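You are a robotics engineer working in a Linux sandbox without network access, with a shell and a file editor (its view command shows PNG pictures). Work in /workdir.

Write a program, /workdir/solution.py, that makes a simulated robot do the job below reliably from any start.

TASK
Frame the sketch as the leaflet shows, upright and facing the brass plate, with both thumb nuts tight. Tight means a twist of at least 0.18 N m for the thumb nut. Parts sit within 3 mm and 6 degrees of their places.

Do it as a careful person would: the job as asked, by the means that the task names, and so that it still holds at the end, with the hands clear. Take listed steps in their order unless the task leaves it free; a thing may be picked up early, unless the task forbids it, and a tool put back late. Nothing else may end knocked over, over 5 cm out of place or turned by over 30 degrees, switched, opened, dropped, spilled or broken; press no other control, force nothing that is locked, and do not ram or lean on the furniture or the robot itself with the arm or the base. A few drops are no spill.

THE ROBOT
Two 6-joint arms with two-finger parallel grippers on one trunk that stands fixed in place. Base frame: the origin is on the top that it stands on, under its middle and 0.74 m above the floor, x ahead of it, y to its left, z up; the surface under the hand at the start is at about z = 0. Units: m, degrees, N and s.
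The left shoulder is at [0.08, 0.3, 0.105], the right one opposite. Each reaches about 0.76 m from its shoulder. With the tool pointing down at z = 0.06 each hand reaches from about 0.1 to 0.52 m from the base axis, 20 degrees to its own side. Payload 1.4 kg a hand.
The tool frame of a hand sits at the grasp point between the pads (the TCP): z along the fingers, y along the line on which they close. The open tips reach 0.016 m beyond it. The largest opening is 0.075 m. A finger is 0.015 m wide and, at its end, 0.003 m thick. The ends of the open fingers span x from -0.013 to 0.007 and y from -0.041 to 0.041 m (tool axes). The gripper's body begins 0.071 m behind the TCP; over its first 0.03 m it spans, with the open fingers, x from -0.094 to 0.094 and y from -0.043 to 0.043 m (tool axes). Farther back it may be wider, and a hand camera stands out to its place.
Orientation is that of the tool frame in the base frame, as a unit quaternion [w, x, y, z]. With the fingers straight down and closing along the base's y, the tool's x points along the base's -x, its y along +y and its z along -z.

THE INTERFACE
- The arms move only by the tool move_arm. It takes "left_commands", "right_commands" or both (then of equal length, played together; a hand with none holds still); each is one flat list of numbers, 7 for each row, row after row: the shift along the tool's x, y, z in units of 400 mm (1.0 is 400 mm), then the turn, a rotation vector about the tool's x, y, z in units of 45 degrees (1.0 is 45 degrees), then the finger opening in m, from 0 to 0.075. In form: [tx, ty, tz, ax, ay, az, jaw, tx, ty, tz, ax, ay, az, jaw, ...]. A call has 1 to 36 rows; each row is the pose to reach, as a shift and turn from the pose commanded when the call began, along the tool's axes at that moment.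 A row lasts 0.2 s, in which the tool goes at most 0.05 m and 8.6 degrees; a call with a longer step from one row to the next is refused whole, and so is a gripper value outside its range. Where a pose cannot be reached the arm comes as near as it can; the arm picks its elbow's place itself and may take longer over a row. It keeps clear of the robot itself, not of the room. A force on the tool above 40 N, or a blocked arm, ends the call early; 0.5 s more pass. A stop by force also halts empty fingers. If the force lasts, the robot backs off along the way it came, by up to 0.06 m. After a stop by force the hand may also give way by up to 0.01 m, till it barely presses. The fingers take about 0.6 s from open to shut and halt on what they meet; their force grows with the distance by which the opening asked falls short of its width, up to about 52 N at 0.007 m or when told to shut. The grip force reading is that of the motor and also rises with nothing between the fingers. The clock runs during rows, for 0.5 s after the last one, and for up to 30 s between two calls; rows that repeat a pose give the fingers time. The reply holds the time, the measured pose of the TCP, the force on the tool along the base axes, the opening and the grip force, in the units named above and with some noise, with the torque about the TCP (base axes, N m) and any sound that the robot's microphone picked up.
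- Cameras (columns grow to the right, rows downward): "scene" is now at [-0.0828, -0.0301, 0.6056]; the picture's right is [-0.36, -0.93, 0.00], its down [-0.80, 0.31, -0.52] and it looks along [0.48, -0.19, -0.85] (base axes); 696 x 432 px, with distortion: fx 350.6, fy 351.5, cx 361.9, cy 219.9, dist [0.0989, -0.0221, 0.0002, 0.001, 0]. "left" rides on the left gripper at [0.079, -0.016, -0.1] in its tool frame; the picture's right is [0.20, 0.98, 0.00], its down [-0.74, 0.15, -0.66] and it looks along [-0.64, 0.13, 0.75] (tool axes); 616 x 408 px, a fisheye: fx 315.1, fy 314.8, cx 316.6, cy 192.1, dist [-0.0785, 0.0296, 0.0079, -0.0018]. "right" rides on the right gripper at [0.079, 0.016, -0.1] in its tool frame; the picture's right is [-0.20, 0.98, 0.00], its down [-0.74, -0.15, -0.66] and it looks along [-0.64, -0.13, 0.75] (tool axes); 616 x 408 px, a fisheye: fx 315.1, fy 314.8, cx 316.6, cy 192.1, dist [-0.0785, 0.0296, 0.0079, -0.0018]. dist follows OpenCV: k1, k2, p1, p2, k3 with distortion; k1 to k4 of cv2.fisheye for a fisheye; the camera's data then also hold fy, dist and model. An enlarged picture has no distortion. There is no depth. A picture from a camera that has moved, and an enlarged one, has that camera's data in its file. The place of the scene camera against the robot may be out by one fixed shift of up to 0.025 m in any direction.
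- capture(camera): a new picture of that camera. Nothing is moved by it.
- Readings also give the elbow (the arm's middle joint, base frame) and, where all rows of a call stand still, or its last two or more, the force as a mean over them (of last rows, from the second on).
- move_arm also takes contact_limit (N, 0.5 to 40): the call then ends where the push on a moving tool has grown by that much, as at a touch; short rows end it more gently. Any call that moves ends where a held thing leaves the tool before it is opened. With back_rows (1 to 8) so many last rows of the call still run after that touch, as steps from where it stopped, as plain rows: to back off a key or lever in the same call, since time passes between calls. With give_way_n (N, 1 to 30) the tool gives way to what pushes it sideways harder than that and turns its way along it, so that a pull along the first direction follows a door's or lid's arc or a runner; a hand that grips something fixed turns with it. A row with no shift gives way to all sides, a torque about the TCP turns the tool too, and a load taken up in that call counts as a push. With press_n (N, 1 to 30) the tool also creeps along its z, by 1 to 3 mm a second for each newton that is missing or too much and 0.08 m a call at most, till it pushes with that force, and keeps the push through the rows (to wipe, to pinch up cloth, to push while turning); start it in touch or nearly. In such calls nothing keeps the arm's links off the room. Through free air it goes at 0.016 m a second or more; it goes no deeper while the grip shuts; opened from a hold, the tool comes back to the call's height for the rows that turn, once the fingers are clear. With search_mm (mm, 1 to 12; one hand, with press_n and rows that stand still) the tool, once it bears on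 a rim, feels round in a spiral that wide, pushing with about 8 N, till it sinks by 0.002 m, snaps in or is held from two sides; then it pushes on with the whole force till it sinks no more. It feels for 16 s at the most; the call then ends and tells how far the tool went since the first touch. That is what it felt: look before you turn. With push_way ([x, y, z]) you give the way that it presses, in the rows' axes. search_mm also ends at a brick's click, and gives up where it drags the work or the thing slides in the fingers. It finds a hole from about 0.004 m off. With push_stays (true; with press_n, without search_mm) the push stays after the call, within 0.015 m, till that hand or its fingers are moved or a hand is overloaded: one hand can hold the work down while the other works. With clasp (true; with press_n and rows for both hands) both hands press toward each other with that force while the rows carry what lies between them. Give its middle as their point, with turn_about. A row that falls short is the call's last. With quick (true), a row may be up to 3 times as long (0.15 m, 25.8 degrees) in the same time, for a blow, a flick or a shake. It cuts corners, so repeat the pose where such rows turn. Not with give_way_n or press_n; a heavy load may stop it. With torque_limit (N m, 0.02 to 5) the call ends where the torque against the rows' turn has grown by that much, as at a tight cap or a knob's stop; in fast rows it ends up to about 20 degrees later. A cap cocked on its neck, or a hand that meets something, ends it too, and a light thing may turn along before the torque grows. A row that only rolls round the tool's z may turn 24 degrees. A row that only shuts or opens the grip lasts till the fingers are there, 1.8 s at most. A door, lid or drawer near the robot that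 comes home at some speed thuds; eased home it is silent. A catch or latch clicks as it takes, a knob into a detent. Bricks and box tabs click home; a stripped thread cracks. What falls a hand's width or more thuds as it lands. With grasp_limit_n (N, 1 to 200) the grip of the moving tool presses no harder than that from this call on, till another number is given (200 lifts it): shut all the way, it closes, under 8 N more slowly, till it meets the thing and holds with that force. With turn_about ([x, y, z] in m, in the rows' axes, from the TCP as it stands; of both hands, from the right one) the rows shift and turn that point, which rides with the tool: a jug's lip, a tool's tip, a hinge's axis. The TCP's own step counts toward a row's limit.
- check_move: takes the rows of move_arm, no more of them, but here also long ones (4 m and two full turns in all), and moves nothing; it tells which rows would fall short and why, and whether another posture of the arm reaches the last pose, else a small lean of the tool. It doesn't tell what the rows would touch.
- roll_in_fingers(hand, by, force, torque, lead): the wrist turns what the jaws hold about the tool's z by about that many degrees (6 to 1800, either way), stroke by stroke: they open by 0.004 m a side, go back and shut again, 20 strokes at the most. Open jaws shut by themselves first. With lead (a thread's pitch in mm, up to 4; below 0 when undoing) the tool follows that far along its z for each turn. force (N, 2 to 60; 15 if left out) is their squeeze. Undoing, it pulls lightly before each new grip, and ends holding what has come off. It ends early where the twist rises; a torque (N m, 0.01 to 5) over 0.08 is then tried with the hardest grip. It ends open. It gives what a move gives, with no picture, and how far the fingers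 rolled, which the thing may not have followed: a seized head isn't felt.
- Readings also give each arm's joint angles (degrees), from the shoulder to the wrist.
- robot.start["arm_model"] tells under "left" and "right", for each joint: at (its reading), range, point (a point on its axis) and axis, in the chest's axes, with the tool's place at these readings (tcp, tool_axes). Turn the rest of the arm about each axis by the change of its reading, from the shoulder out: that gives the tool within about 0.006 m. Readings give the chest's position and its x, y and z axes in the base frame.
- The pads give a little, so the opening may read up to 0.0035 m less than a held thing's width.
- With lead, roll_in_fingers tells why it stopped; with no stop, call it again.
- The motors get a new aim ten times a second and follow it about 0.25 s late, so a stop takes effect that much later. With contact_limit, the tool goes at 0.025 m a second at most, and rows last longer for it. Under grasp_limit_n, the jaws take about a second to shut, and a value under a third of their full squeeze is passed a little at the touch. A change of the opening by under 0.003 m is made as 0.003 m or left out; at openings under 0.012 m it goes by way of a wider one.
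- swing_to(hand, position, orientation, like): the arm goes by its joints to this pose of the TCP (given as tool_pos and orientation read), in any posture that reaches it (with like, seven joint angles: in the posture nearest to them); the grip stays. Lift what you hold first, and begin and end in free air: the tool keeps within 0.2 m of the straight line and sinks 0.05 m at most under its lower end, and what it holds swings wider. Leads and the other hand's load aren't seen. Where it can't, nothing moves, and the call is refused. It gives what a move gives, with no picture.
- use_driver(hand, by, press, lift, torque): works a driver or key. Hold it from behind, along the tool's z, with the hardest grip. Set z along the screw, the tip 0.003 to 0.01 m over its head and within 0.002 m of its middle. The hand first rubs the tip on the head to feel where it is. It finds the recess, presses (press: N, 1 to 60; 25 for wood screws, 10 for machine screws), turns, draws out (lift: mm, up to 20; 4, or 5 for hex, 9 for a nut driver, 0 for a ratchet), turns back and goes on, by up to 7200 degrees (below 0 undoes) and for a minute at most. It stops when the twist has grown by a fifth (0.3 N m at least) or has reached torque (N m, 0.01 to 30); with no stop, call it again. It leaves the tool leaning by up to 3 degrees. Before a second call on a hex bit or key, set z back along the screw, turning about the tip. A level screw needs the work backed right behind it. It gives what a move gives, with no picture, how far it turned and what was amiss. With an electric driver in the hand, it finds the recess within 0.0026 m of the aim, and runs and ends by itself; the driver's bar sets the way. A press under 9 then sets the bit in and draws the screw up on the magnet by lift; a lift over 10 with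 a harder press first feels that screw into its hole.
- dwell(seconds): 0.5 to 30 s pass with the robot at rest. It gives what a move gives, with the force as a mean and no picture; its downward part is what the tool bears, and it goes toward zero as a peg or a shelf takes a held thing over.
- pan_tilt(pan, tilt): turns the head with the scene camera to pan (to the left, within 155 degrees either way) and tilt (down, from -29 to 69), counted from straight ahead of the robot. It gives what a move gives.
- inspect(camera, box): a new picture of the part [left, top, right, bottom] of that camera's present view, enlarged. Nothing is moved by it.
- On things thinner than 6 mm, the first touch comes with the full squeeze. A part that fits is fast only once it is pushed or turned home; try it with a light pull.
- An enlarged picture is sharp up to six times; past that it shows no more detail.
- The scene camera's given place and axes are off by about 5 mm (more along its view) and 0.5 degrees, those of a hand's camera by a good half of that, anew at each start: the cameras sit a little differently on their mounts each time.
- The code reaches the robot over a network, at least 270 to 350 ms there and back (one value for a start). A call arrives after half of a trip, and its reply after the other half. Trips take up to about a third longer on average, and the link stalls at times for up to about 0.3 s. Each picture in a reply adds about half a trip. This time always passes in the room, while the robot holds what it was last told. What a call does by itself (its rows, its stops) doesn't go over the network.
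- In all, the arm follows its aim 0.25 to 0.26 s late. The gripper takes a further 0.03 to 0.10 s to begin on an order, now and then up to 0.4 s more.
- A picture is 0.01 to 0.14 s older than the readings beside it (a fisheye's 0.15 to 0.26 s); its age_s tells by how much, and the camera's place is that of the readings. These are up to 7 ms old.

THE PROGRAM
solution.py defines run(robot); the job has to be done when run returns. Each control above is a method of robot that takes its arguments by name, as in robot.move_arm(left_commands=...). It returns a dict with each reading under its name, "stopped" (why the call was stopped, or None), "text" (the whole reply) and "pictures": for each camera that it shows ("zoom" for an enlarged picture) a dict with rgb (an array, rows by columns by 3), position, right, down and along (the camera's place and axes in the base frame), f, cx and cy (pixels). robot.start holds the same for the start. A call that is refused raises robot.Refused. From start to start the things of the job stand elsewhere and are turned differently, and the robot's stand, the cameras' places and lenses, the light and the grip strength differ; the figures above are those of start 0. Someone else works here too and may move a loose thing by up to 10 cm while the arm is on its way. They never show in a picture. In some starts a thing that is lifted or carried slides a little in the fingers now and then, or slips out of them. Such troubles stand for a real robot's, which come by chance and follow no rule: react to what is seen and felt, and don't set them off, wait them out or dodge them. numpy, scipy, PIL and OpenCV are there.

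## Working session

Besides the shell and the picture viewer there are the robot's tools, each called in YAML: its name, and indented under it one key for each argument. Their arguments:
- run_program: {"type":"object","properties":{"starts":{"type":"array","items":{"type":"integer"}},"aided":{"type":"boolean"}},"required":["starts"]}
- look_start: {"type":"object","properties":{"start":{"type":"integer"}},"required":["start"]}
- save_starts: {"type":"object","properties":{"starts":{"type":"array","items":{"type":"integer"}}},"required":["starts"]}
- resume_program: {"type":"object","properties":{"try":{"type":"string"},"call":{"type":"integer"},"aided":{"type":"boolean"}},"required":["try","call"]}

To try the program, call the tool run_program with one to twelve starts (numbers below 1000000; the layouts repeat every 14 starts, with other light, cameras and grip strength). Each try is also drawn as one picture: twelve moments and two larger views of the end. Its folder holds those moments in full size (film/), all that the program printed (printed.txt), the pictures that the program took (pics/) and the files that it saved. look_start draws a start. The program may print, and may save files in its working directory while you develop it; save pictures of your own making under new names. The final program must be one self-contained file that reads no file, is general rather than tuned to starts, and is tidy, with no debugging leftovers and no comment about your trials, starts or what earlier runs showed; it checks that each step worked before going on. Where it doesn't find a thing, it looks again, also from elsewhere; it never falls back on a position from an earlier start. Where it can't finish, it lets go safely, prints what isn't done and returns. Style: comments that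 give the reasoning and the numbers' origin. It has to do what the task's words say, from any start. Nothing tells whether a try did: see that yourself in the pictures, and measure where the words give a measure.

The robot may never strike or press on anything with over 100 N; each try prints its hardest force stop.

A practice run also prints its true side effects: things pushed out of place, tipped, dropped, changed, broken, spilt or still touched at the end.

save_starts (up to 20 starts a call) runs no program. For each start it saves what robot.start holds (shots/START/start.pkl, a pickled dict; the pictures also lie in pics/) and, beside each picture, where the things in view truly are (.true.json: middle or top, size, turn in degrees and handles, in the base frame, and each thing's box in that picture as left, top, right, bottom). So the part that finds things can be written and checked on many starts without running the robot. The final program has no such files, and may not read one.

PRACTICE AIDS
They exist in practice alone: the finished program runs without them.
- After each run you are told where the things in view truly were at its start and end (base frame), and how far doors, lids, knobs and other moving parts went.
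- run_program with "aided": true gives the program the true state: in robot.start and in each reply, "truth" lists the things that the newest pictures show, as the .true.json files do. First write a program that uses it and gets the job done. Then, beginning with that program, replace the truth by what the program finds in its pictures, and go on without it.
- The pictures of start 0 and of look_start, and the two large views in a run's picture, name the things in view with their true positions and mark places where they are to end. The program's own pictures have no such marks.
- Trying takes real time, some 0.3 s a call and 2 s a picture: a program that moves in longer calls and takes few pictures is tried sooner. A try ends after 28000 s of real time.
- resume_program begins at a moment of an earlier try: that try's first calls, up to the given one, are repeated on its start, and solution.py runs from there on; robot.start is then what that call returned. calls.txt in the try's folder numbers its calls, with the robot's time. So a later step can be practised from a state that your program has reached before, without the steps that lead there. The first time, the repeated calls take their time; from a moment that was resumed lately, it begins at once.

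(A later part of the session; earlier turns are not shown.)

```bash
cd /workdir && cat src/00_head.py src/10_geometry.py src/20_shapes.py src/30_belief.py
```

```text
"""Assembles the standing frame."""

import contextlib
import functools
import itertools
from dataclasses import dataclass

import cv2
import numpy as np
from scipy.ndimage import gaussian_filter1d
from scipy.spatial.distance import cdist
from scipy.spatial.transform import Rotation
# ---------------------------------------------------------------- poses
# Metres and radians throughout. A pose is a 4x4 matrix; most helpers take stacks of them.

MM, DEG = 1e-3, np.pi / 180
EX, EY, EZ = np.eye(3)


def pose(R=np.eye(3), p=(0, 0, 0)):
    M = np.eye(4)
    M[:3, :3], M[:3, 3] = R, p
    return M


def shift(x=0.0, y=0.0, z=0.0):
    return pose(p=(x, y, z))


def spin(axis, angle):
    """Turn about x, y or z (axis 0, 1, 2); the angle may be an array."""
    angle = np.asarray(angle, float)
    M = np.tile(np.eye(4), angle.shape + (1, 1))
    i, j = (axis + 1) % 3, (axis + 2) % 3
    M[..., i, i] = M[..., j, j] = np.cos(angle)
    M[..., j, i] = np.sin(angle)
    M[..., i, j] = -M[..., j, i]
    return M


def inv(M):
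    out = np.zeros_like(M)
    out[..., :3, :3] = np.swapaxes(M[..., :3, :3], -1, -2)
    out[..., :3, 3] = -np.einsum("...ji,...j->...i", M[..., :3, :3], M[..., :3, 3])
    out[..., 3, 3] = 1
    return out


def apply(M, points):
    """Points (n, 3) under one pose or under a stack of poses."""
    offset = M[:3, 3] if M.ndim == 2 else M[..., None, :3, 3]
    return np.asarray(points) @ np.swapaxes(M[..., :3, :3], -1, -2) + offset


def step(d):
    """The pose of a small move d = (shift, rotation vector)."""
    return pose(Rotation.from_rotvec(d[3:]).as_matrix(), d[:3])


def unstep(M):
    return np.r_[M[:3, 3], Rotation.from_matrix(M[:3, :3]).as_rotvec()]


def between(A, B, fractions):
    d = unstep(inv(A) @ B)
    return np.array([A @ step(d * f) for f in fractions])


def adjoint(M):
    """Takes small moves in the axes of M to moves in the axes that M is given in."""
    R, out = M[:3, :3], np.zeros((6, 6))
    out[:3, :3] = out[3:, 3:] = R
    out[:3, 3:] = np.cross(M[:3, 3], R.T).T
    return out


def on_table(x, y, yaw):
    return shift(x, y) @ spin(2, yaw)


def heading(v):
    return np.arctan2(v[..., 1], v[..., 0])


def wrap(angle):
    return (angle + np.pi) % (2 * np.pi) - np.pi


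def norm(v):
    return np.linalg.norm(v, axis=-1)


def box_corners(lo, hi):
    return np.array(list(itertools.product(*zip(lo, hi))), float)


# ---------------------------------------------------------------- the arm's geometry
# Link lengths and ranges are those of robot.start["arm_model"], with the joints renamed
# (turn, shoulder, elbow, wrist pitch, wrist yaw, roll) and the left arm's mirrored signs undone.

FOOT = {"left": (0.06, 0.3, 0.105), "right": (0.06, -0.3, 0.105)}
LINKS = [((0, 0, 0), 2), ((0.02, 0, 0), 1), ((0, 0, 0.264), 1),
         ((-0.06, 0, 0.245), 1), ((0, 0, 0.074), 0), ((0, 0, 0), 2)]
TCP = np.array([0.044, 0, 0.1663])
Q_LOW = np.array([-148, -88, 26, -88, -88, -118]) * DEG   # elbow: 12 degrees short of straight
Q_HIGH = np.array([148, 118, 175, 88, 88, 118]) * DEG
DOWN = spin(1, np.pi)                                     # fingers down, the camera toward -x


def link_frames(hand, q):
    """Frames of the six links and of the tool, (..., 7, 4, 4)."""
    q, M, frames = np.asarray(q), shift(*FOOT[hand]), []
    for i, (offset, axis) in enumerate(LINKS):
        M = M @ shift(*offset) @ spin(axis, q[..., i])
        frames.append(M)
    return np.stack(frames + [M @ shift(*TCP)], -3)


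def forward(hand, q):
    return link_frames(hand, q)[..., 6, :, :]


def inverse(hand, M):
    """Joint angles (elbow up) for tool poses; out of reach gives a straight elbow, which is out of range."""
    wrist = M[..., :3, 3] - M[..., :3, :3] @ TCP - FOOT[hand]
    turn = heading(wrist)
    R = spin(2, -turn) @ M
    pitch = np.arctan2(R[..., 0, 2], R[..., 2, 2]) % (2 * np.pi)
    yaw = np.arcsin(np.clip(-R[..., 1, 2], -1, 1))
    roll = np.arctan2(R[..., 1, 0], R[..., 1, 1])
    out = norm(wrist[..., :2]) - 0.02 - 0.074 * np.sin(pitch)
    up = wrist[..., 2] - 0.074 * np.cos(pitch)
    a, b = 0.264, np.hypot(0.245, 0.06)
    bend = np.arccos(np.clip((out ** 2 + up ** 2 - a * a - b * b) / (2 * a * b), -1, 1))
    shoulder = np.arctan2(out, up) - np.arctan2(b * np.sin(bend), a + b * np.cos(bend))
    elbow = bend + np.arctan2(0.06, 0.245)
    return np.stack([turn, shoulder, elbow, pitch - shoulder - elbow, yaw, roll], -1)


def range_left(q):
    """How far the tightest joint is from its end."""
    return np.minimum(q - Q_LOW, Q_HIGH - q).min(-1)


def joint_axes(frames):
    return np.stack([frames[..., i, :3, axis] for i, (_, axis) in enumerate(LINKS)], -2)


def joint_twists(frames):
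    """6x6: how each joint moves what lies beyond it, as a small move about the origin."""
    axes = joint_axes(frames)
    return np.hstack([np.cross(frames[:6, :3, 3], axes), axes]).T


def gravity_load(frames):
    """Rough torque of the arm's own weight on each joint (N m); only its trend matters."""
    places, axes = frames[..., :3, 3], joint_axes(frames)
    load = np.zeros(axes.shape[:-1])
    for link, mass in ((1, 1.4), (2, 1.0), (3, 0.8), (5, 0.9)):
        middle = (places[..., link, :] + places[..., link + 1, :]) / 2
        torque = np.cross(middle[..., None, :] - places[..., :link + 1, :], -9.81 * mass * EZ)
        load[..., :link + 1] += (torque * axes[..., :link + 1, :]).sum(-1)
    return load
# ---------------------------------------------------------------- the parts' shapes
# Sizes in millimetres, measured from close pictures. Each part's origin is the middle of its foot.

class Shape:
    """What a part looks like (its edges, a sample every millimetre) and the boxes that it fills."""

    def __init__(self, colour):
        self.colour = colour
        self.samples = np.zeros((0, 13))   # point, direction, the two faces' normals, number of the edge
        self.rounds = []                   # upright cylinders, whose outline depends on the view
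        self.boxes = []
        self.hull = []                     # fewer boxes, to keep clear of
        self.brass_marks = []              # points that tell its front from its back
        self.rests = [[np.eye(4)]]         # the ways in which it can lie on the table, grouped by outline
        self.twins = [np.eye(4)]           # the turns that leave it as good as it was
        self.turn_symmetry = 2             # how often it looks the same in a full turn, when upright

    def add_samples(self, points, directions, one, other):
        columns = np.broadcast_arrays(np.asarray(points) * MM, directions, one, other)
        number = np.full((len(points), 1), len(self.samples))
        self.samples = np.vstack([self.samples, np.hstack([*columns, number])])

    def edge(self, a, b, one, other):
        a, b = np.array(a, float), np.array(b, float)
        n = max(1, round(norm(b - a)))
        self.add_samples(a + np.outer((np.arange(n) + 0.5) / n, b - a), (b - a) / norm(b - a), one, other)

    def line_loop(self, corners, normal):
        for a, b in zip(corners, corners[1:] + corners[:1]):
            self.edge(a, b, normal, normal)

    def rectangle(self, x0, x1, y0, y1, z, normal=EZ):
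        self.line_loop([(x0, y0, z), (x1, y0, z), (x1, y1, z), (x0, y1, z)], normal)

    def circle(self, x, radius, z, normal=EZ, rim=False):
        for quarter in range(4):
            n = int(np.ceil(radius * np.pi / 2))
            angle = (quarter + (np.arange(n) + 0.5) / n) * np.pi / 2
            out = np.c_[np.cos(angle), np.sin(angle), np.zeros(n)]
            self.add_samples((x, 0, z) + radius * out, np.cross(EZ, out), normal, out if rim else normal)

    def prism(self, outline, foot, top):
        """The outline runs anticlockwise. Inside corners lie in the dark and are left out."""
        corners, height = np.c_[outline, np.full(len(outline), foot)], top - foot
        runs = np.roll(corners, -1, 0) - corners
        normals = np.cross(runs / norm(runs)[:, None], EZ)
        for i, (a, run) in enumerate(zip(corners, runs)):
            self.edge(a, a + run, normals[i], -EZ)
            self.edge(a + height * EZ, a + run + height * EZ, normals[i], EZ)
            if np.cross(normals[i - 1], normals[i])[2] > 0:
                self.edge(a, a + height * EZ, normals[i - 1], normals[i])

    def fill(self, lo, hi):
        self.boxes.append(np.array([lo, hi], float) * MM)

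    def block(self, length, width, height, bevel=0.0):
        x, y = length / 2, width / 2
        self.prism([(-x, -y), (x, -y), (x, y), (-x, y)], bevel, height)
        self.set_size(length, width, height)

    def set_size(self, *size):
        self.size = np.array(size) * MM
        self.hull.append(np.array([self.size * (-0.5, -0.5, 0), self.size * (0.5, 0.5, 1)]))

    @property
    def middle(self):
        return self.size * EZ / 2

    def corners(self):
        return box_corners(*self.hull[0])

    def skin(self):
        """Points on the hull, at most 15 mm apart."""
        points = []
        for lo, hi in self.hull:
            steps = [np.linspace(a, b, int((b - a) / (15 * MM)) + 2) for a, b in zip(lo, hi)]
            grid = np.array(list(itertools.product(*steps)))
            points.append(grid[((grid == lo) | (grid == hi)).any(1)])
        return np.vstack(points)

    def edges_from(self, eye):
        """The samples on edges that face the eye, which is given in the part's axes."""
        towards = eye - self.samples[:, :3]
        facing = np.maximum((towards * self.samples[:, 6:9]).sum(1), (towards * self.samples[:, 9:12]).sum(1))
        found = [self.samples[facing > 0]]
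        for x, radius, z0, z1 in self.rounds:
            away = eye[:2] - (x * MM, 0)
            for side in (-1, 1):
                angle = heading(away) + side * np.arccos(min(1, radius * MM / norm(away)))
                outline = np.zeros((round(z1 - z0), 13))
                outline[:, :2] = np.array([x + radius * np.cos(angle), radius * np.sin(angle)]) * MM
                outline[:, 2] = (z0 + 0.5 + np.arange(len(outline))) * MM
                outline[:, 5], outline[:, 12] = 1, -len(found)
                found.append(outline)
        return np.vstack(found)


ROD_X, ROD_TOP = 79 * MM, 145 * MM
BASE_TOP, POCKET_FLOOR, SIDE_TOP = 20 * MM, 16 * MM, 118 * MM
HOLE_X = 3 * MM            # a side's hole lies this far behind its middle
GROOVE_PITCH = 11.2 * MM
SLOT_PITCH, SLOT_FLOOR = 40 * MM, 5 * MM


def base_shape():
    """The brass plate marks the front, which is toward -y."""
    shape = Shape("slate")
    shape.block(210, 80, 20, bevel=1.8)
    shape.fill((-105, -40, 1.8), (105, 40, 20))
    shape.rectangle(-35, 35, -37, -25, 20.6)
    shape.brass_marks = np.array([(x, -31, 20) for x in range(-30, 31, 5)]) * MM
    shape.turn_symmetry = 1
    for side in (-1, 1):
        shape.rectangle(side * 63, side * 89, -19, 19, 20.1)
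        shape.rounds.append((side * 79, 2.7, 24, 127))
        shape.circle(side * 79, 1.9, 145.5)
        shape.fill((side * 79 - 2.1, -2.1, 20), (side * 79 + 2.1, 2.1, 144.5))
        shape.hull.append(np.array([(side * 79 - 3, -3, 0), (side * 79 + 3, 3, 146)]) * MM)
    return shape


def side_shape():
    """The three grooves are on the face toward -x."""
    shape = Shape("wood")
    outline = [(12, -18), (12, 18), (-12, 18)]
    for y in (11.2, 0, -11.2):
        outline += [(-12, y + 2.25), (-5, y + 2.25), (-5, y - 2.25), (-12, y - 2.25)]
    shape.prism(outline + [(-12, -18)], 0, 102)
    shape.set_size(24, 36, 102)
    shape.turn_symmetry = 1
    shape.twins.append(shift(z=102 * MM) @ spin(0, np.pi))
    lying = spin(1, 90 * DEG) @ shift(z=-51 * MM)
    shape.rests.append([shift(z=z * MM) @ spin(0, roll * DEG) @ lying for roll, z in ((90, 18), (0, 12), (180, 12))])
    shape.rectangle(-0.65, 6.65, -3.65, 3.65, 102)
    shape.rectangle(-0.65, 6.65, -3.65, 3.65, 0, -EZ)
    shape.fill((-5, -18, 0), (12, 18, 102))
    for y0, y1 in ((-18, -13.45), (-8.95, -2.25), (2.25, 8.95), (13.45, 18)):
        shape.fill((-12, y0, 0), (-4, y1, 102))
    return shape


def rail_shape():
    shape = Shape("wood")
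    shape.block(184, 36, 14)
    shape.fill((-92, -18, 0), (92, 18, 14))
    shape.twins.append(spin(2, np.pi))
    for x in (-79, 79):
        shape.circle(x, 4, 14)
        shape.circle(x, 4, 0, -EZ)
    return shape


def rack_shape():
    shape = Shape("wood")
    shape.block(160, 110, 24)
    shape.fill((-80, -55, 0), (80, 55, 24))
    for y in (-40, 0, 40):
        shape.rectangle(-71.5, 71.5, y - 2.4, y + 2.4, 24)
    return shape


def sheet_shape(colour, window=False):
    shape = Shape(colour)
    shape.block(140, 2.9, 96)
    strips = [(-70, 70, 0, 96)]
    if window:
        strips = [(-70, -50, 0, 96), (50, 70, 0, 96), (-70, 70, 0, 14), (-70, 70, 82, 96)]
        for side in (-1, 1):
            shape.line_loop([(x, side * 1.45, z) for x, z in ((-50, 14), (50, 14), (50, 82), (-50, 82))], side * EY)
    for x0, x1, z0, z1 in strips:
        shape.fill((x0, -1.45, z0), (x1, 1.45, z1))
    return shape


def nut_shape():
    """A cap nut: a knurl with a narrower collar under it, in which the hole opens."""
    shape = Shape("brass")
    shape.set_size(26, 26, 18)
    shape.turn_symmetry = 360
    shape.twins = list(spin(2, np.arange(0, 360, 15) * DEG))
    on_edge, upside_down = shift(z=13 * MM) @ spin(1, 90 * DEG) @ shift(z=-9 * MM), shift(z=18 * MM) @ spin(1, np.pi)
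    shape.rests[0] += [on_edge, upside_down]
    shape.circle(0, 11.1, 18, rim=True)
    shape.circle(0, 12.95, 5, -EZ, rim=True)
    shape.circle(0, 9.1, 0, -EZ, rim=True)
    shape.circle(0, 4.5, 0, -EZ)
    shape.rounds += [(0, 12.95, 5, 16), (0, 9.1, 0, 5)]
    for x, y in ((9, 9), (11.7, 5), (5, 11.7)):
        shape.fill((-x, -y, 5), (x, y, 16))
        shape.fill((-0.7 * x, -0.7 * y, 0), (0.7 * x, 0.7 * y, 18))
    return shape
# ---------------------------------------------------------------- what is where
# The readings are several degrees and millimetres off, and the parts fit within one millimetre.
# So one Kalman filter holds the errors of arms and cameras together with the parts' poses.
# Everything that has a pose is a node: locate() gives that pose and how it moves with the state.

def spread(shift_mm, turn_deg):
    """Six standard deviations for a pose."""
    return np.r_[np.broadcast_to(shift_mm, 3) * MM, np.broadcast_to(turn_deg, 3) * DEG]


class Belief:
    def __init__(self):
        self.x, self.P = np.zeros(0), np.zeros((0, 0))

    def add(self, sigmas):
        block = slice(len(self.x), len(self.x) + len(sigmas))
        self.x, self.P = np.pad(self.x, (0, len(sigmas))), np.pad(self.P, (0, len(sigmas)))
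        self.loosen(block, sigmas)
        return block

    def loosen(self, block, sigmas):
        self.P[block, block] += np.diag(np.square(sigmas))

    def fade(self, block, keep, sigmas):
        """Keeps that share of what is known of the block and draws the rest anew."""
        keep = np.broadcast_to(keep, len(sigmas))
        self.x[block] *= keep
        self.P[block] *= keep[:, None]
        self.P[:, block] *= keep
        self.loosen(block, sigmas * np.sqrt(1 - keep ** 2))

    def update(self, node, viewer, misfit):
        """misfit(pose of node as viewer sees it) gives residuals of unit spread and their slopes."""
        prior = self.x.copy()
        for _ in range(3):
            M, H = relation(node, viewer)
            residuals, slopes = misfit(M)
            weight = slopes.T @ slopes
            gain = self.P @ H.T @ np.linalg.inv(np.eye(6) + weight @ H @ self.P @ H.T)
            self.x = prior + gain @ (weight @ H @ (self.x - prior) - slopes.T @ residuals)
        self.P -= gain @ weight @ H @ self.P
        self.P = (self.P + self.P.T) / 2


def relation(node, viewer):
    """The node's pose in the viewer's axes, and how the state moves it along its own axes."""
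    (M, J), (V, K) = node.locate(), viewer.locate()
    return inv(V) @ M, adjoint(inv(M)) @ (J - K)


class Node:
    """Something that rides on a parent node. The table is the node without a parent."""

    def __init__(self, belief, parent=None, local=np.eye(4), sigmas=np.zeros(6)):
        self.belief, self.parent, self.local = belief, parent, local
        self.block = belief.add(sigmas)

    def locate(self):
        if self.parent is None:
            return np.eye(4), np.zeros((6, len(self.belief.x)))
        M, J = self.parent.locate()
        M = M @ self.local @ step(self.belief.x[self.block])
        J[:, self.block] += adjoint(M)
        return M, J

    @property
    def pose(self):
        return self.locate()[0]

    def seen_from(self, viewer):
        return inv(viewer.pose) @ self.pose

    def doubt(self, viewer):
        """Covariance of the pose relative to the viewer, along the node's own axes."""
        H = relation(self, viewer)[1]
        return H @ self.belief.P @ H.T

    def put(self, parent, local, sigmas=np.zeros(6)):
        """Starts anew from a guess."""
        self.parent, self.local = parent, local
        self.belief.fade(self.block, 0.0, sigmas)

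    def hand_to(self, parent, twin=np.eye(4)):
        """Rides on that parent from now on, without moving. A twin gives a symmetric part other axes."""
        belief = self.belief
        M, H = relation(self, parent)
        self.parent, self.local, H = parent, M @ twin, adjoint(inv(twin)) @ H
        belief.x[self.block] = 0
        belief.P[self.block] = H @ belief.P
        belief.P[:, self.block] = belief.P @ H.T

    def loosen(self, sigmas, axes=np.eye(4)):
        """It may have moved by that much, along axes that are given in its own."""
        root = adjoint(axes) * sigmas
        self.belief.P[self.block, self.block] += root @ root.T


class Tool(Node):
    """The true tool frame: each joint is off by a constant, by sag under load,
    by a bend that changes slowly with the posture, and by its play."""
    PLAY, BEND = np.full(6, 0.1 * DEG), np.full(6, 0.2 * DEG)

    def __init__(self, belief, hand):
        self.belief, self.hand = belief, hand
        self.q = None
        self.foot = belief.add(spread(12, (1, 1, 0.3)))
        self.offset = belief.add(np.array([1.5, 1.5, 1.5, 3, 3, 3]) * DEG)
        self.sag = belief.add(np.array([0, 0.1, 0.1, 0.3, 0.3, 0.3]) * DEG)   # per N m
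        self.bend, self.play = belief.add(self.BEND), belief.add(self.PLAY)

    def read(self, q):
        if self.q is not None:
            moved = np.abs(q - self.q) / DEG
            self.belief.fade(self.play, np.exp(-moved / 2), self.PLAY)
            self.belief.fade(self.bend, np.exp(-(moved + moved[1:4].mean()) / 80), self.BEND)
        self.q = q

    def unsettle(self):
        self.belief.loosen(self.bend, 2 * self.BEND)

    def error(self, q):
        x = self.belief.x
        return x[self.offset] + x[self.bend] + x[self.play] + x[self.sag] * gravity_load(link_frames(self.hand, q))

    def frames(self, q):
        """The true frames of links and tool at the readings q."""
        return step(self.belief.x[self.foot]) @ link_frames(self.hand, q + self.error(q))

    def readings_for(self, M):
        """The readings at which the tool truly has the poses M."""
        true = inverse(self.hand, inv(step(self.belief.x[self.foot])) @ M)
        return true - self.error(true - self.belief.x[self.offset])

    def locate(self):
        frames = self.frames(self.q)
        twists = joint_twists(frames)
        J = np.zeros((6, len(self.belief.x)))
        J[:, self.foot] = np.eye(6)
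        J[:, self.offset] = J[:, self.bend] = J[:, self.play] = twists
        J[:, self.sag] = twists * gravity_load(frames)
        return frames[6], J


class Part(Node):
    """lift is the fingers' last stretch down to it, and its first way up."""

    def __init__(self, belief, name, shape, grips=(), lift=0.04, mass=0.04):
        super().__init__(belief)
        self.name, self.shape, self.grips, self.lift, self.mass = name, shape, grips, lift, mass
        self.turns = 0.0   # of a nut on its rod

    @property
    def found(self):
        return self.parent is not None and (not isinstance(self.parent, Part) or self.parent.found)

    @property
    def heavy(self):
        return self.mass > 0.2

    def rest(self, M):
        """The pose M, moved over the table's origin."""
        return shift(*-apply(M, self.shape.middle)[:2]) @ M

    def slide(self, mm, degrees):
        """It may have moved that far over the table."""
        self.loosen(spread((mm, mm, 0.1), (0.05, 0.05, degrees)), pose(self.pose[:3, :3].T, self.shape.middle))

    def corners(self):
        return apply(self.pose, np.vstack([box_corners(*box) for box in self.shape.hull]))
```

```bash
cd /workdir && cat src/40_pictures.py src/50_arm.py
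```

```text
# ---------------------------------------------------------------- pictures

def project(lens, P):
    """Pixels of points given in the camera's axes."""
    z = np.maximum(P[..., 2], 1e-3)
    x, y, k = P[..., 0] / z, P[..., 1] / z, lens.get("dist")
    if lens.get("model") == "fisheye":
        r = norm(P[..., :2]) + 1e-12
        angle = np.arctan2(r, P[..., 2])
        a = np.minimum(angle, 1.5) ** 2
        scale = angle * (1 + a * (k[0] + a * (k[1] + a * (k[2] + a * k[3])))) / r
        x, y = P[..., 0] * scale, P[..., 1] * scale
    elif k is not None:
        a = np.minimum(x * x + y * y, 3.0)
        scale = 1 + a * (k[0] + a * (k[1] + a * k[4]))
        x, y = (x * scale + 2 * k[2] * x * y + k[3] * (a + 2 * x * x),
                y * scale + 2 * k[3] * x * y + k[2] * (a + 2 * y * y))
    # Whole pictures count cx and cy from the first pixel's corner, enlarged ones from its middle.
    uv = np.stack([lens["cx"] + lens["f"] * x, lens["cy"] + lens.get("fy", lens["f"]) * y], -1)
    return uv if k is None else uv - 0.5


def given_pose(data):
    u, _, vt = np.linalg.svd(np.array([data["right"], data["down"], data["along"]]).T)
    return pose(u @ vt, data["position"])


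class Lens:
    """A camera's optics and frame size."""

    def __init__(self, data):
        self.data, self.size = data, np.array(data["rgb"].shape[1::-1])

    def pixels(self, M, points):
        return project(self.data, apply(M, points))

    def shows(self, M, points, border=5):
        P = apply(M, points)
        uv = project(self.data, P)
        # The fisheye's corners are black from about 62 degrees off its axis.
        return (uv > border).all(-1) & (uv < self.size - 1 - border).all(-1) & (P[..., 2] > 0.5 * norm(P))

    def slopes(self, M, points):
        """How the pixels move with a small move of the part: (n, 2, 6)."""
        moved = self.pixels(np.array([M @ step(d) for d in 1e-5 * np.eye(6)]), points)
        return np.moveaxis(moved - self.pixels(M, points), 0, -1) / 1e-5


class Picture(Lens):
    """Colours are logarithms, so that neither the light's strength nor its cast matters."""

    def __init__(self, data, camera):
        super().__init__(data)
        self.camera = camera
        self.plain = cv2.GaussianBlur(data["rgb"].astype(np.float32), (0, 0), 0.6)
        self.log = np.log(self.plain + 8)
        red, green, blue = cv2.split(self.log)
        # Hue counts double, since shadows hardly change it.
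        self.channels = cv2.merge([(red + green + blue) / 3, 2 * (red - green), 1.2 * (green - blue)])
        smooth = cv2.GaussianBlur(self.channels, (0, 0), 1.0)
        self.gradient = [cv2.Sobel(smooth, -1, *order) / 8 for order in ((1, 0), (0, 1))]
        self.grain = max(float(np.median(norm(self.gradient[0][::4, ::4]))), 0.002)

    def lookup(self, image, uv):
        u, v = np.moveaxis(np.clip(np.rint(uv), 0, self.size - 1).astype(int), -1, 0)
        return image[..., v, u]

    def colours(self):
        """For each material, how much each pixel looks like it (0 to 1), judged against the bare table."""
        red, green, blue = cv2.split(cv2.GaussianBlur(self.log, (0, 0), 0.6) - self.camera.table_colour)
        redness, yellowness = red - green, green - blue

        def ramp(value, start, end):
            return np.clip((value - start) / (end - start), 0, 1)

        golden = ramp(yellowness - 1.3 * np.maximum(redness, 0.1), 0.1, 0.3)
        return {"brass": golden * ramp(redness, 0.02, 0.08),
                "wood": ramp(redness, 0.07, 0.14) * (1 - golden),
                "slate": ramp(yellowness, -0.01, -0.05) * ramp(green, -0.1, -0.25) * ramp(abs(redness), 0.12, 0.07)}

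    def edge_distances(self):
        """For eight directions of the normal, each pixel's distance to such an edge."""
        gx, gy = self.gradient
        xx, yy, xy = (np.einsum("ijk,ijk->ij", a, b) for a, b in ((gx, gx), (gy, gy), (gx, gy)))
        strength = np.sqrt(np.hypot(xx - yy, 2 * xy))
        direction = np.arctan2(2 * xy, xx - yy) / 2 / np.pi * 8
        edge = (strength > 3.5 * self.grain) & (strength > 0.7 * cv2.dilate(strength, np.ones((3, 3))))
        off = [~(edge & (abs((direction - k + 4) % 8 - 4) < 0.9)) for k in range(8)]
        return np.array([cv2.distanceTransform(mask.astype(np.uint8), cv2.DIST_L2, 3) for mask in off])

    def nearest_edges(self, uv, normals, reach):
        """Offset along each normal to the likeliest edge within reach, and a weight for its strength."""
        offsets, rows = np.arange(-reach - 5, reach + 5.01, 0.5), np.arange(len(uv))

        def slopes(image):
            profile = 0
            for along in (-3, -1.5, 0, 1.5, 3):
                start = uv + along * normals[:, ::-1] * (1, -1)
                line = (start[:, None] + offsets[:, None] * normals[:, None]).astype(np.float32)
                profile = profile + cv2.remap(image, line, None, cv2.INTER_LINEAR, borderMode=cv2.BORDER_REPLICATE)
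            return norm(gaussian_filter1d(profile / 5, 1.6, axis=1, order=1)) * 2

        slope = slopes(self.channels) / self.grain
        peak = (slope >= np.roll(slope, 1, 1)) & (slope > np.roll(slope, -1, 1)) & (abs(offsets) <= reach)
        best = (peak * np.minimum(slope, 8 + slope / 8) * np.exp(-(offsets / reach) ** 2)).argmax(1)
        weight = np.clip((slope[rows, best] - 1.5) / 2.5, 0, 1) * peak[rows, best]
        # The logarithm draws a blurred edge toward its dark side; its true place shows in the plain values.
        slope, best = slopes(self.plain), np.clip(best, 5, len(offsets) - 6)
        for _ in range(3):
            best = best + np.argmax([slope[rows, best + k] for k in (-1, 0, 1)], 0) - 1
        before, here, after = (slope[rows, best + k] for k in (-1, 0, 1))
        between_samples = (before - after) / np.minimum(before - 2 * here + after, -1e-6) / 4
        return offsets[best] + np.clip(between_samples, -0.25, 0.25), weight


def behind_boxes(points, eye, boxes):
    """Whether the line from each point to the eye passes through a box; a box doesn't hide its own edges."""
    rays = eye - points
    rays[abs(rays) < 1e-9] = 1e-9
    hidden = np.zeros(len(points), bool)
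    for lo, hi in boxes:
        a, b = (lo + 0.2 * MM - points) / rays, (hi - 0.2 * MM - points) / rays
        enter, leave = np.minimum(a, b).max(1), np.maximum(a, b).min(1)
        hidden |= (leave > np.maximum(enter, 0)) & (enter < 1)
    return hidden


def behind_balls(points, eye, balls):
    rays, centres = points - eye, balls[:, :3] - eye
    length = norm(rays)[:, None]
    along = np.clip(rays @ centres.T / length, 0, length)
    return ((centres ** 2).sum(1) - 2 * along * (rays @ centres.T / length) + along ** 2 < balls[:, 3] ** 2).any(1)


# ---------------------------------------------------------------- matching a shape to a picture

class Match:
    """Lays a part's edges on a picture. M is the part's pose in the camera's axes;
    hidden(points in the camera's axes) tells what other things cover."""

    def __init__(self, picture, shape, M, hidden):
        self.picture, self.shape, self.M = picture, shape, M
        eye = inv(M)[:3, 3]
        samples = shape.edges_from(eye)
        samples = samples[picture.shows(M, samples[:, :3])]
        per_mm = norm(self.runs(samples))
        spacing = np.clip(per_mm.sum() / 400, 2.5, 8)
        samples = samples[np.diff(np.cumsum(per_mm) // spacing, prepend=0) > 0]
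        covered = behind_boxes(samples[:, :3], eye, shape.boxes) | hidden(apply(M, samples[:, :3]))
        self.samples = samples[~covered]
        self.points = self.samples[:, :3]
        self.lengths = np.maximum(norm(self.runs(self.samples)), spacing)
        # Edges that fall nearly on one line in the picture share one vote.
        uv, normals = picture.pixels(M, self.points), self.normals()
        apart = uv[:, None] - uv
        across = abs(np.einsum("ijk,ik->ij", apart, normals))
        along = np.maximum(1 - norm(apart) / 10, 0) * (across < 2.5) * (abs(normals @ normals.T) > 0.9)
        self.votes = (along * (self.samples[:, 12, None] == self.samples[:, 12])).sum(1) / np.maximum(along.sum(1), 1e-9)

    @staticmethod
    def all_in_view(shape, M):
        points = shape.edges_from(inv(M)[:3, 3])[:, :3]
        return points[~behind_boxes(points, inv(M)[:3, 3], shape.boxes)]

    def runs(self, samples):
        ends = [self.picture.pixels(self.M, samples[:, :3] + k * MM * samples[:, 3:6]) for k in (-0.5, 0.5)]
        return ends[1] - ends[0]

    def normals(self):
        runs = self.runs(self.samples)
        return runs[:, ::-1] * (-1, 1) / (norm(runs)[:, None] + 1e-9)

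    def guesses(self, doubt, hidden, count=4):
        """A few likely poses: random tries within the doubt, narrowed round by round about the best."""
        picture, rng = self.picture, np.random.default_rng(0)
        chosen = np.unique(np.linspace(0, len(self.points) - 1, 160).astype(int))
        inner = self.inner_points(hidden)
        points = np.vstack([self.points[chosen], inner])
        direction = np.rint(heading(self.normals()[chosen]) / np.pi * 8).astype(int) % 8
        root = np.linalg.cholesky(doubt + 1e-12 * np.eye(6))
        slopes = picture.slopes(self.M, points) @ root
        variances, modes = np.linalg.eigh(np.einsum("nij,nik->jk", slopes, slopes) / len(points))
        sizes = np.sqrt(np.maximum(variances, 1e-6))       # pixels moved by one standard deviation
        if sizes.max() < 1:
            return [self.M]
        start, slopes = picture.pixels(self.M, points), (slopes @ modes).reshape(-1, 6)
        tries, tolerance, n = rng.normal(size=(2500, 6)) * 1.4, max(sizes.max() / 3, 1.2), len(chosen)
        while True:
            uv = start + (tries @ slopes.T).reshape(len(tries), -1, 2)
            inside = ((uv > 0) & (uv < picture.size)).all(-1)
            u, v = np.moveaxis(np.clip(np.rint(uv[:, :n]), 0, picture.size - 1).astype(int), -1, 0)
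            near = 1 / (1 + (picture.edge_distances[direction, v, u] / tolerance) ** 2)
            merit = np.average(np.where(inside[:, :n], near, 0.35), 1, self.votes[chosen]) - 0.003 * (tries ** 2).sum(1)
            if len(inner):
                coloured = picture.lookup(picture.colours[self.shape.colour], uv[:, n:])
                merit += 0.7 * np.where(inside[:, n:], coloured, 0.6).mean(1)
            last, best = tolerance < 1.5, []
            order = tries[np.argsort(-merit)[:600]]
            while len(order) and len(best) < (count if last else 25):
                best.append(order[0])
                order = order[norm((order - order[0]) * sizes) > (2.5 if last else 0.8 * tolerance)]
            if last:
                return [self.M @ step(root @ modes @ z) for z in best]
            tolerance /= 1.8
            jitter = rng.normal(size=(50, len(best), 6)) * np.minimum(1.2 * tolerance / sizes, 0.6)
            jitter[0] = 0
            tries = (np.array(best) + jitter).reshape(-1, 6)

    def inner_points(self, hidden):
        """Points within the part that should show its colour."""
        if self.shape.colour is None:
            return np.zeros((0, 3))
        lo, hi = self.shape.boxes[0]
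        points = lo + (hi - lo) * np.random.default_rng(0).uniform(0.05, 0.95, (60, 3))
        return points[self.picture.shows(self.M, points) & ~hidden(apply(self.M, points))]

    def colour_share(self, hidden):
        uv = self.picture.pixels(self.M, self.inner_points(hidden))
        return self.picture.lookup(self.picture.colours[self.shape.colour], uv).mean() if len(uv) > 5 else 1.0

    def marks_seen(self):
        if len(self.shape.brass_marks) == 0:
            return 0.0
        uv = self.picture.pixels(self.M, self.shape.brass_marks)
        return self.picture.lookup(self.picture.colours["brass"], uv).mean()

    def convinces(self, hidden):
        return self.quality + 0.5 * min(self.colour_share(hidden), 0.4) > 0.65 and self.surprise < 45

    def refine(self, expected, doubt):
        """Gauss-Newton on the distances to the nearest edges, with the expected pose as a prior."""
        firmness = np.linalg.inv(doubt + 1e-12 * np.eye(6))
        edge = np.unique(self.samples[:, 12], return_inverse=True)[1]
        # Bevels and contact shadows put a whole edge off by about 0.15 mm, however many samples it has.
        bias = 0.25 + 0.15 * MM * self.picture.data["f"] / norm(apply(self.M, self.points))
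        for reach in (5, 4, 3, 2.5):
            uv, self.normal = self.picture.pixels(self.M, self.points), self.normals()
            offset, strength = self.picture.nearest_edges(uv, self.normal, reach)
            self.target = uv + offset[:, None] * self.normal
            for _ in range(2):
                fits = self.votes ** 2 * strength / (1 + (self.distances(self.M) / (bias + reach / 8)) ** 2) ** 2
                self.weight = np.sqrt(fits / (0.5 + np.bincount(edge, fits)[edge] * bias ** 2 / 2))
                residuals, slopes = self.misfit(self.M)
                pull = firmness @ unstep(inv(expected) @ self.M)
                self.M = self.M @ step(-np.linalg.solve(slopes.T @ slopes + firmness, slopes.T @ residuals + pull))
        moved = unstep(inv(expected) @ self.M)
        self.surprise = moved @ firmness @ moved
        self.fits = strength * np.exp(-0.5 * (self.distances(self.M) / (bias + 0.5)) ** 2)
        self.quality = np.average(self.fits, weights=self.votes)
        self.explained = ((self.fits - 0.4) * self.votes * self.lengths).sum()   # pixels of edge found, less those missed
        return self

    def distances(self, M):
        return ((self.picture.pixels(M, self.points) - self.target) * self.normal).sum(1)

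    def misfit(self, M):
        slopes = np.einsum("ni,nij->nj", self.normal, self.picture.slopes(M, self.points))
        return self.weight * self.distances(M), self.weight[:, None] * slopes


def best_match(picture, shape, M, doubt, hidden):
    """The best fit near the expected pose M, or None if too little of the part is in view."""
    first = Match(picture, shape, M, hidden)
    if len(first.points) < 12:
        return None
    matches = [Match(picture, shape, guess, hidden) for guess in first.guesses(doubt, hidden)]
    matches = [match.refine(M, doubt) for match in matches if len(match.points) >= 12]
    return max(matches, key=lambda match: match.quality - 0.004 * match.surprise, default=None)
# ---------------------------------------------------------------- the arm
# Its bulk is a set of balls (x, y, z, radius), fitted to its outline in pictures.

def finger_balls():
    """One finger, a flat triangle that thickens toward the palm, with its pad at y = 0."""
    balls = []
    for z, x0, x1, thick in ((14, -6, 6, 4), (9, -10, 7, 4.5), (3, -14, 7, 6), (-4, -20, 8, 7.5), (-13, -30, 9, 10),
                             (-24, -42, 9, 14), (-37, -60, 10, 19), (-50, -80, 11, 24), (-64, -94, 11, 28)):
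        r = thick / 2
        balls += [(x, r, z, r) for x in np.linspace(x0 + r, x1 - r, int((x1 - x0) / (1.7 * r)) + 1)]
    return np.array(balls) * MM


FINGER = finger_balls()
PALM = np.array([(x, y, -82, 21) for x in (-74, -53, -32, -11) for y in (-24, 0, 24)]
                + [(-44, 0, z, 32) for z in (-115, -145, -175)] + [(-78, 0, -102, 22)]) * MM
CAMERA = np.array([(88, 17, -112, 18)] + [(x, 8 + x / 10, -119, 9) for x in (0, 16, 32, 48, 64)]) * MM
LIMBS = [np.array(balls) * MM for balls in (
    [(0, 0, -75, 55), (20, 0, -10, 60)],
    [(0, 0, 264, 60), (0, 0, 215, 56)] + [(0, 0, z, 42) for z in (165, 125, 85, 45)],
    [(-55, 0, 40, 56)] + [(-60, 0, z, 40) for z in (90, 130, 170, 210)] + [(-60, 0, 245, 48)],
    [(0, 0, 40, 42), (-45, 0, 74, 40), (-72, 0, 74, 42)])]
POLE = np.array([(0, 0, 0, 62)] + [(-0.28 * z, 0, z, 30) for z in range(50, 450, 35)]) * MM   # it carries the head

# A slowly moving joint trails its command by this much, and by 0.14 degrees more for each N m that it bears.
FRICTION = np.array([0.45, 0.17, 0.15, 0.75, 0.8, 0.68]) * DEG
STIFFNESS = np.array([80, 80, 80, 10, 10, 10])   # N m a radian, from the sag under a known weight
OPEN = 0.075


class Trouble(Exception):
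    """A step went wrong, but may be tried again."""


class Stopped(Trouble):
    """The robot ended a move early."""


class Camera(Node):
    def __init__(self, name, data, parent, local, sigmas):
        super().__init__(parent.belief, parent, local, sigmas)
        self.name, self.lens, self.table_colour = name, Lens(data), None


class Arm:
    def __init__(self, robot, belief, hand):
        self.robot, self.hand = robot, hand
        self.tool = Tool(belief, hand)
        self.note(robot.start)
        self.aim = self.q             # the joint angles last commanded
        self.lost = False             # a stop has made them uncertain
        self.trim = np.zeros(6)       # what a command needs on top to end where it says
        self.jaw = min(self.width, OPEN)
        self.load = None
        data = robot.start["pictures"][hand]
        self.camera = Camera(hand, data, self.tool, inv(forward(hand, self.q)) @ given_pose(data), spread((2.5, 2.5, 5), 0.35))

    @property
    def q(self):
        return self.tool.q

    def note(self, reply):
        j = np.array(reply[self.hand + "_joint angles"])
        mirror = -1 if self.hand == "left" else 1
        q = np.array([mirror * j[0], j[1], j[3], j[4], mirror * (j[5] - 90), mirror * j[6]]) * DEG
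        # The angles are rounded more coarsely than the TCP's place, so the latter corrects them.
        frames = link_frames(self.hand, q)
        slopes = (adjoint(shift(*-frames[6, :3, 3])) @ joint_twists(frames))[:3]
        miss = reply[self.hand + "_tool_pos"] - frames[6, :3, 3]
        self.tool.read(q + slopes.T @ np.linalg.solve(slopes @ slopes.T + 0.01 * np.eye(3), miss))
        self.width, self.reply = reply[self.hand + "_width"], reply

    def hand_balls(self, width):
        """Fingers first, in the tool's axes."""
        finger, mirror = FINGER + np.multiply.outer(width, [(0, 0.5, 0, 0)]), (1, -1, 1, 1)
        rest = np.vstack([PALM, CAMERA * (mirror if self.hand == "left" else 1)])
        return np.concatenate([finger, finger * mirror, np.broadcast_to(rest, finger.shape[:-2] + rest.shape)], -2)

    def balls(self, q, width):
        """The hand's balls, then the limbs' from the wrist back to the foot. The width may be one for each posture."""
        frames = self.tool.frames(q)
        groups = [(6, self.hand_balls(width))] + list(enumerate(LIMBS))[::-1]
        centres = np.concatenate([apply(frames[..., link, :, :], balls[..., :3]) for link, balls in groups], -2)
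        return centres, np.concatenate([self.hand_balls(0), *LIMBS[::-1]])[:, 3]

    @property
    def foot(self):
        return self.tool.frames(self.q)[0, :3, 3]

    def give(self, q):
        """How far the soft joints yield to the weight in the hand."""
        if self.load is None:
            return 0 * q
        frames = link_frames(self.hand, q)
        middle = apply(frames[..., 6, :, :] @ self.load.local, [self.load.shape.middle])
        torque = np.cross(middle - frames[..., :6, :3, 3], -9.81 * self.load.mass * EZ)
        return (torque * joint_axes(frames)).sum(-1) / STIFFNESS

    def would_reach(self, poses, jaw):
        stops = np.vstack([self.aim, self.tool.readings_for(np.array(poses))])
        path = np.vstack([np.linspace(a, b, 13)[1:] for a, b in zip(stops, stops[1:])])
        moves = np.array([unstep(M) for M in inv(forward(self.hand, self.aim)) @ forward(self.hand, path)])
        for before, turn in zip(moves[:, 3:], moves[1:, 3:]):
            if norm(turn - before) > np.pi:   # it has wrapped round at a half turn
                turn *= 1 - 2 * np.pi / norm(turn)
        rows = np.c_[moves[:, :3] / 0.4, moves[:, 3:] / (45 * DEG), np.full(len(moves), jaw)]
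        try:
            return "fall short" not in self.robot.check_move(**{self.hand + "_commands": rows.ravel().tolist()})["text"]
        except self.robot.Refused as refusal:
            log("check refused", refusal)
            return False

    def play(self, path, **options):
        """Commands one row for each set of joint angles."""
        path = np.array(path)
        stops = np.vstack([self.aim, np.clip(path + self.trim - self.give(path), Q_LOW - 0.5 * DEG, Q_HIGH + 0.5 * DEG)])
        poses = forward(self.hand, stops)
        moves = np.array([unstep(M) for M in inv(poses[:-1]) @ poses[1:]])
        counts = np.maximum(norm(moves[:, :3]) / 0.047, norm(moves[:, 3:]) / (8.2 * DEG)).astype(int) + 1   # a row's limits
        path = np.vstack([np.linspace(a, b, n + 1)[1:] for a, b, n in zip(stops, stops[1:], counts)])
        while len(path):
            moves = np.array([unstep(M) for M in inv(forward(self.hand, self.aim)) @ forward(self.hand, path[:36])])
            # A rotation vector wraps round at a half turn, so a call ends well before that.
            moves = moves[np.maximum.accumulate(norm(moves[:, 3:])) < 120 * DEG]
            rows = np.c_[moves[:, :3] / 0.4, moves[:, 3:] / (45 * DEG), np.full(len(moves), self.jaw)]
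            try:
                reply = self.robot.move_arm(**{self.hand + "_commands": rows.ravel().tolist()}, **options)
            except self.robot.Refused as refusal:
                raise Trouble(f"a move was refused ({refusal})")
            self.note(reply)
            self.aim, path = path[len(moves) - 1], path[len(moves):]
            if reply["stopped"] or "out of reach" in reply["text"]:
                self.lose_aim()
                raise Stopped(reply["stopped"] or "the arm fell short")

    def lose_aim(self):
        """After a stop the robot has set a command of its own. The motors' effort tells how far off that lies."""
        frames = link_frames(self.hand, self.q)
        effort = np.r_[self.reply[self.hand + "_contact_force"], self.reply[self.hand + "_torque"]]
        self.aim = self.q - effort @ adjoint(shift(*-frames[6, :3, 3])) @ joint_twists(frames) / STIFFNESS
        self.lost = True

    def find_aim(self):
        """In free air, the arm settles where the command truly is."""
        for _ in range(2 * self.lost):
            goal = np.clip(self.wanted, Q_LOW + 4 * DEG, Q_HIGH - 4 * DEG)
            self.rock(goal)
            self.aim = self.aim + self.q - goal
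        self.lost = False

    @property
    def wanted(self):
        """The readings that the present command stands for."""
        return self.aim - self.trim + self.give(self.aim)

    def levelled(self, q, held):
        """These postures, changed so that the base in the hand doesn't tilt sideways.
        From about 6 degrees on, it would swing round the rod that it hangs by."""
        hands = self.tool.frames(q)[:, 6]
        loads = hands @ held
        hands[:, :3, :3] = (loads @ spin(0, -np.arctan2(loads[:, 2, 1], loads[:, 2, 2])) @ inv(held))[:, :3, :3]
        return self.tool.readings_for(hands)

    def glide(self, *stops):
        """Through these joint angles in free air, easing in and out at each."""
        heavy = self.load is not None and self.load.heavy
        path, pace = [self.wanted], 1.0 if self.load is None else 0.4 if heavy else 0.7
        for stop in stops:
            start = path[-1]
            poses = forward(self.hand, np.linspace(start, stop, 9))
            moves = np.array([unstep(M) for M in inv(poses[:-1]) @ poses[1:]])
            # At the eased move's fastest, a row goes 40 mm or turns 7 degrees.
            rows = 8 * np.pi / 2 * max(norm(moves[:, :3]).max() / 0.04, norm(moves[:, 3:]).max() / (7 * DEG))
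            fractions = (1 - np.cos(np.linspace(0, np.pi, int(rows / pace) + 3)[1:])) / 2
            path += list(start + np.outer(fractions, stop - start))
        path = np.array(path[1:] + path[-1:])
        self.play(self.levelled(path, self.load.seen_from(self.tool)) if heavy else path)

    def friction(self, q):
        return FRICTION + 0.14 * DEG * abs(gravity_load(link_frames(self.hand, q)) + self.give(q) * STIFFNESS)

    def follow(self, path, **options):
        """Keeps close to a path of readings, each joint commanded ahead by its friction."""
        travel = np.gradient(np.vstack([self.q, path]), axis=0)[1:] * len(path)
        led = path + self.friction(path) * np.clip(travel / (0.4 * DEG), -1, 1)
        self.play([*led, *[led[-1]] * 4, path[-1]], **options)

    def straight(self, M, mm_a_row=6):
        """Takes the true tool along a straight line to the pose M."""
        move = unstep(inv(self.tool.pose) @ M)
        rows = int(max(norm(move[:3]) / (mm_a_row * MM), norm(move[3:]) / (mm_a_row * 0.5 * DEG))) + 2
        path = self.tool.readings_for(between(self.tool.pose, M, np.arange(1, rows + 1) / rows))
        if range_left(path).min() < -1.5 * DEG:
            raise Trouble("a straight move is out of reach")
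        self.follow(np.clip(path, Q_LOW, Q_HIGH))

    def rock(self, q, rocked=True):
        """Friction would leave each joint up to a degree short. Rocking them about the goal, less and less,
        leaves about a tenth."""
        if abs(q - self.wanted).max() > 1.5 * DEG:
            self.glide(q)
        swings = np.convolve(np.repeat([1.5, -1.4, 1.3, -1.2, 1.1, -1, 0.9, -0.8, 0.7, -0.6, 0.5, 0], 3), [0.5, 0.5])[:36]
        self.play(q + np.outer(swings, np.maximum(self.friction(q) * (1.1, 0.8, 1.15, 1, 1.1, 1.3), 0.5 * DEG) * rocked))

    def settle(self, q, joints=6):
        """Rocks the first so many joints to these readings. What they still miss is put down to the trim."""
        rocked = np.arange(6) < joints
        self.rock(q, rocked)
        miss = (q - self.q) * rocked
        self.trim = np.clip(self.trim + np.where(abs(miss) > 0.25 * DEG, 0.85, 0.4) * miss, -2.5 * DEG, 2.5 * DEG)

    def point_slopes(self, point):
        """How each joint moves a point that rides with the tool: 3x6."""
        return (adjoint(shift(*-point)) @ joint_twists(self.tool.frames(self.q)))[:3]

    def dip(self, points, depths):
        """Lowers each point by at least its depth, by the shoulder alone. At the shoulder's height
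        that is straight down, and friction, which holds the other joints, can't lead it astray."""
        turn = max(-depth / self.point_slopes(point)[2, 1] for point, depth in zip(points, depths))
        self.follow(self.q + np.outer(np.linspace(0, turn, 7)[1:], np.eye(6)[1]))

    def rise(self, height):
        """Straight up by that much, or as far as the joints allow."""
        path = self.tool.readings_for(np.array([shift(z=z) @ self.tool.pose for z in np.linspace(0, height, 10)[1:]]))
        path = path[np.minimum.accumulate(range_left(path)) > min(range_left(self.q), 0) - 1.5 * DEG]
        if len(path):
            self.follow(np.clip(path, Q_LOW, Q_HIGH))

    def set_jaw(self, width):
        self.jaw = min(width, OPEN)
        self.play([self.wanted] * 4)
```

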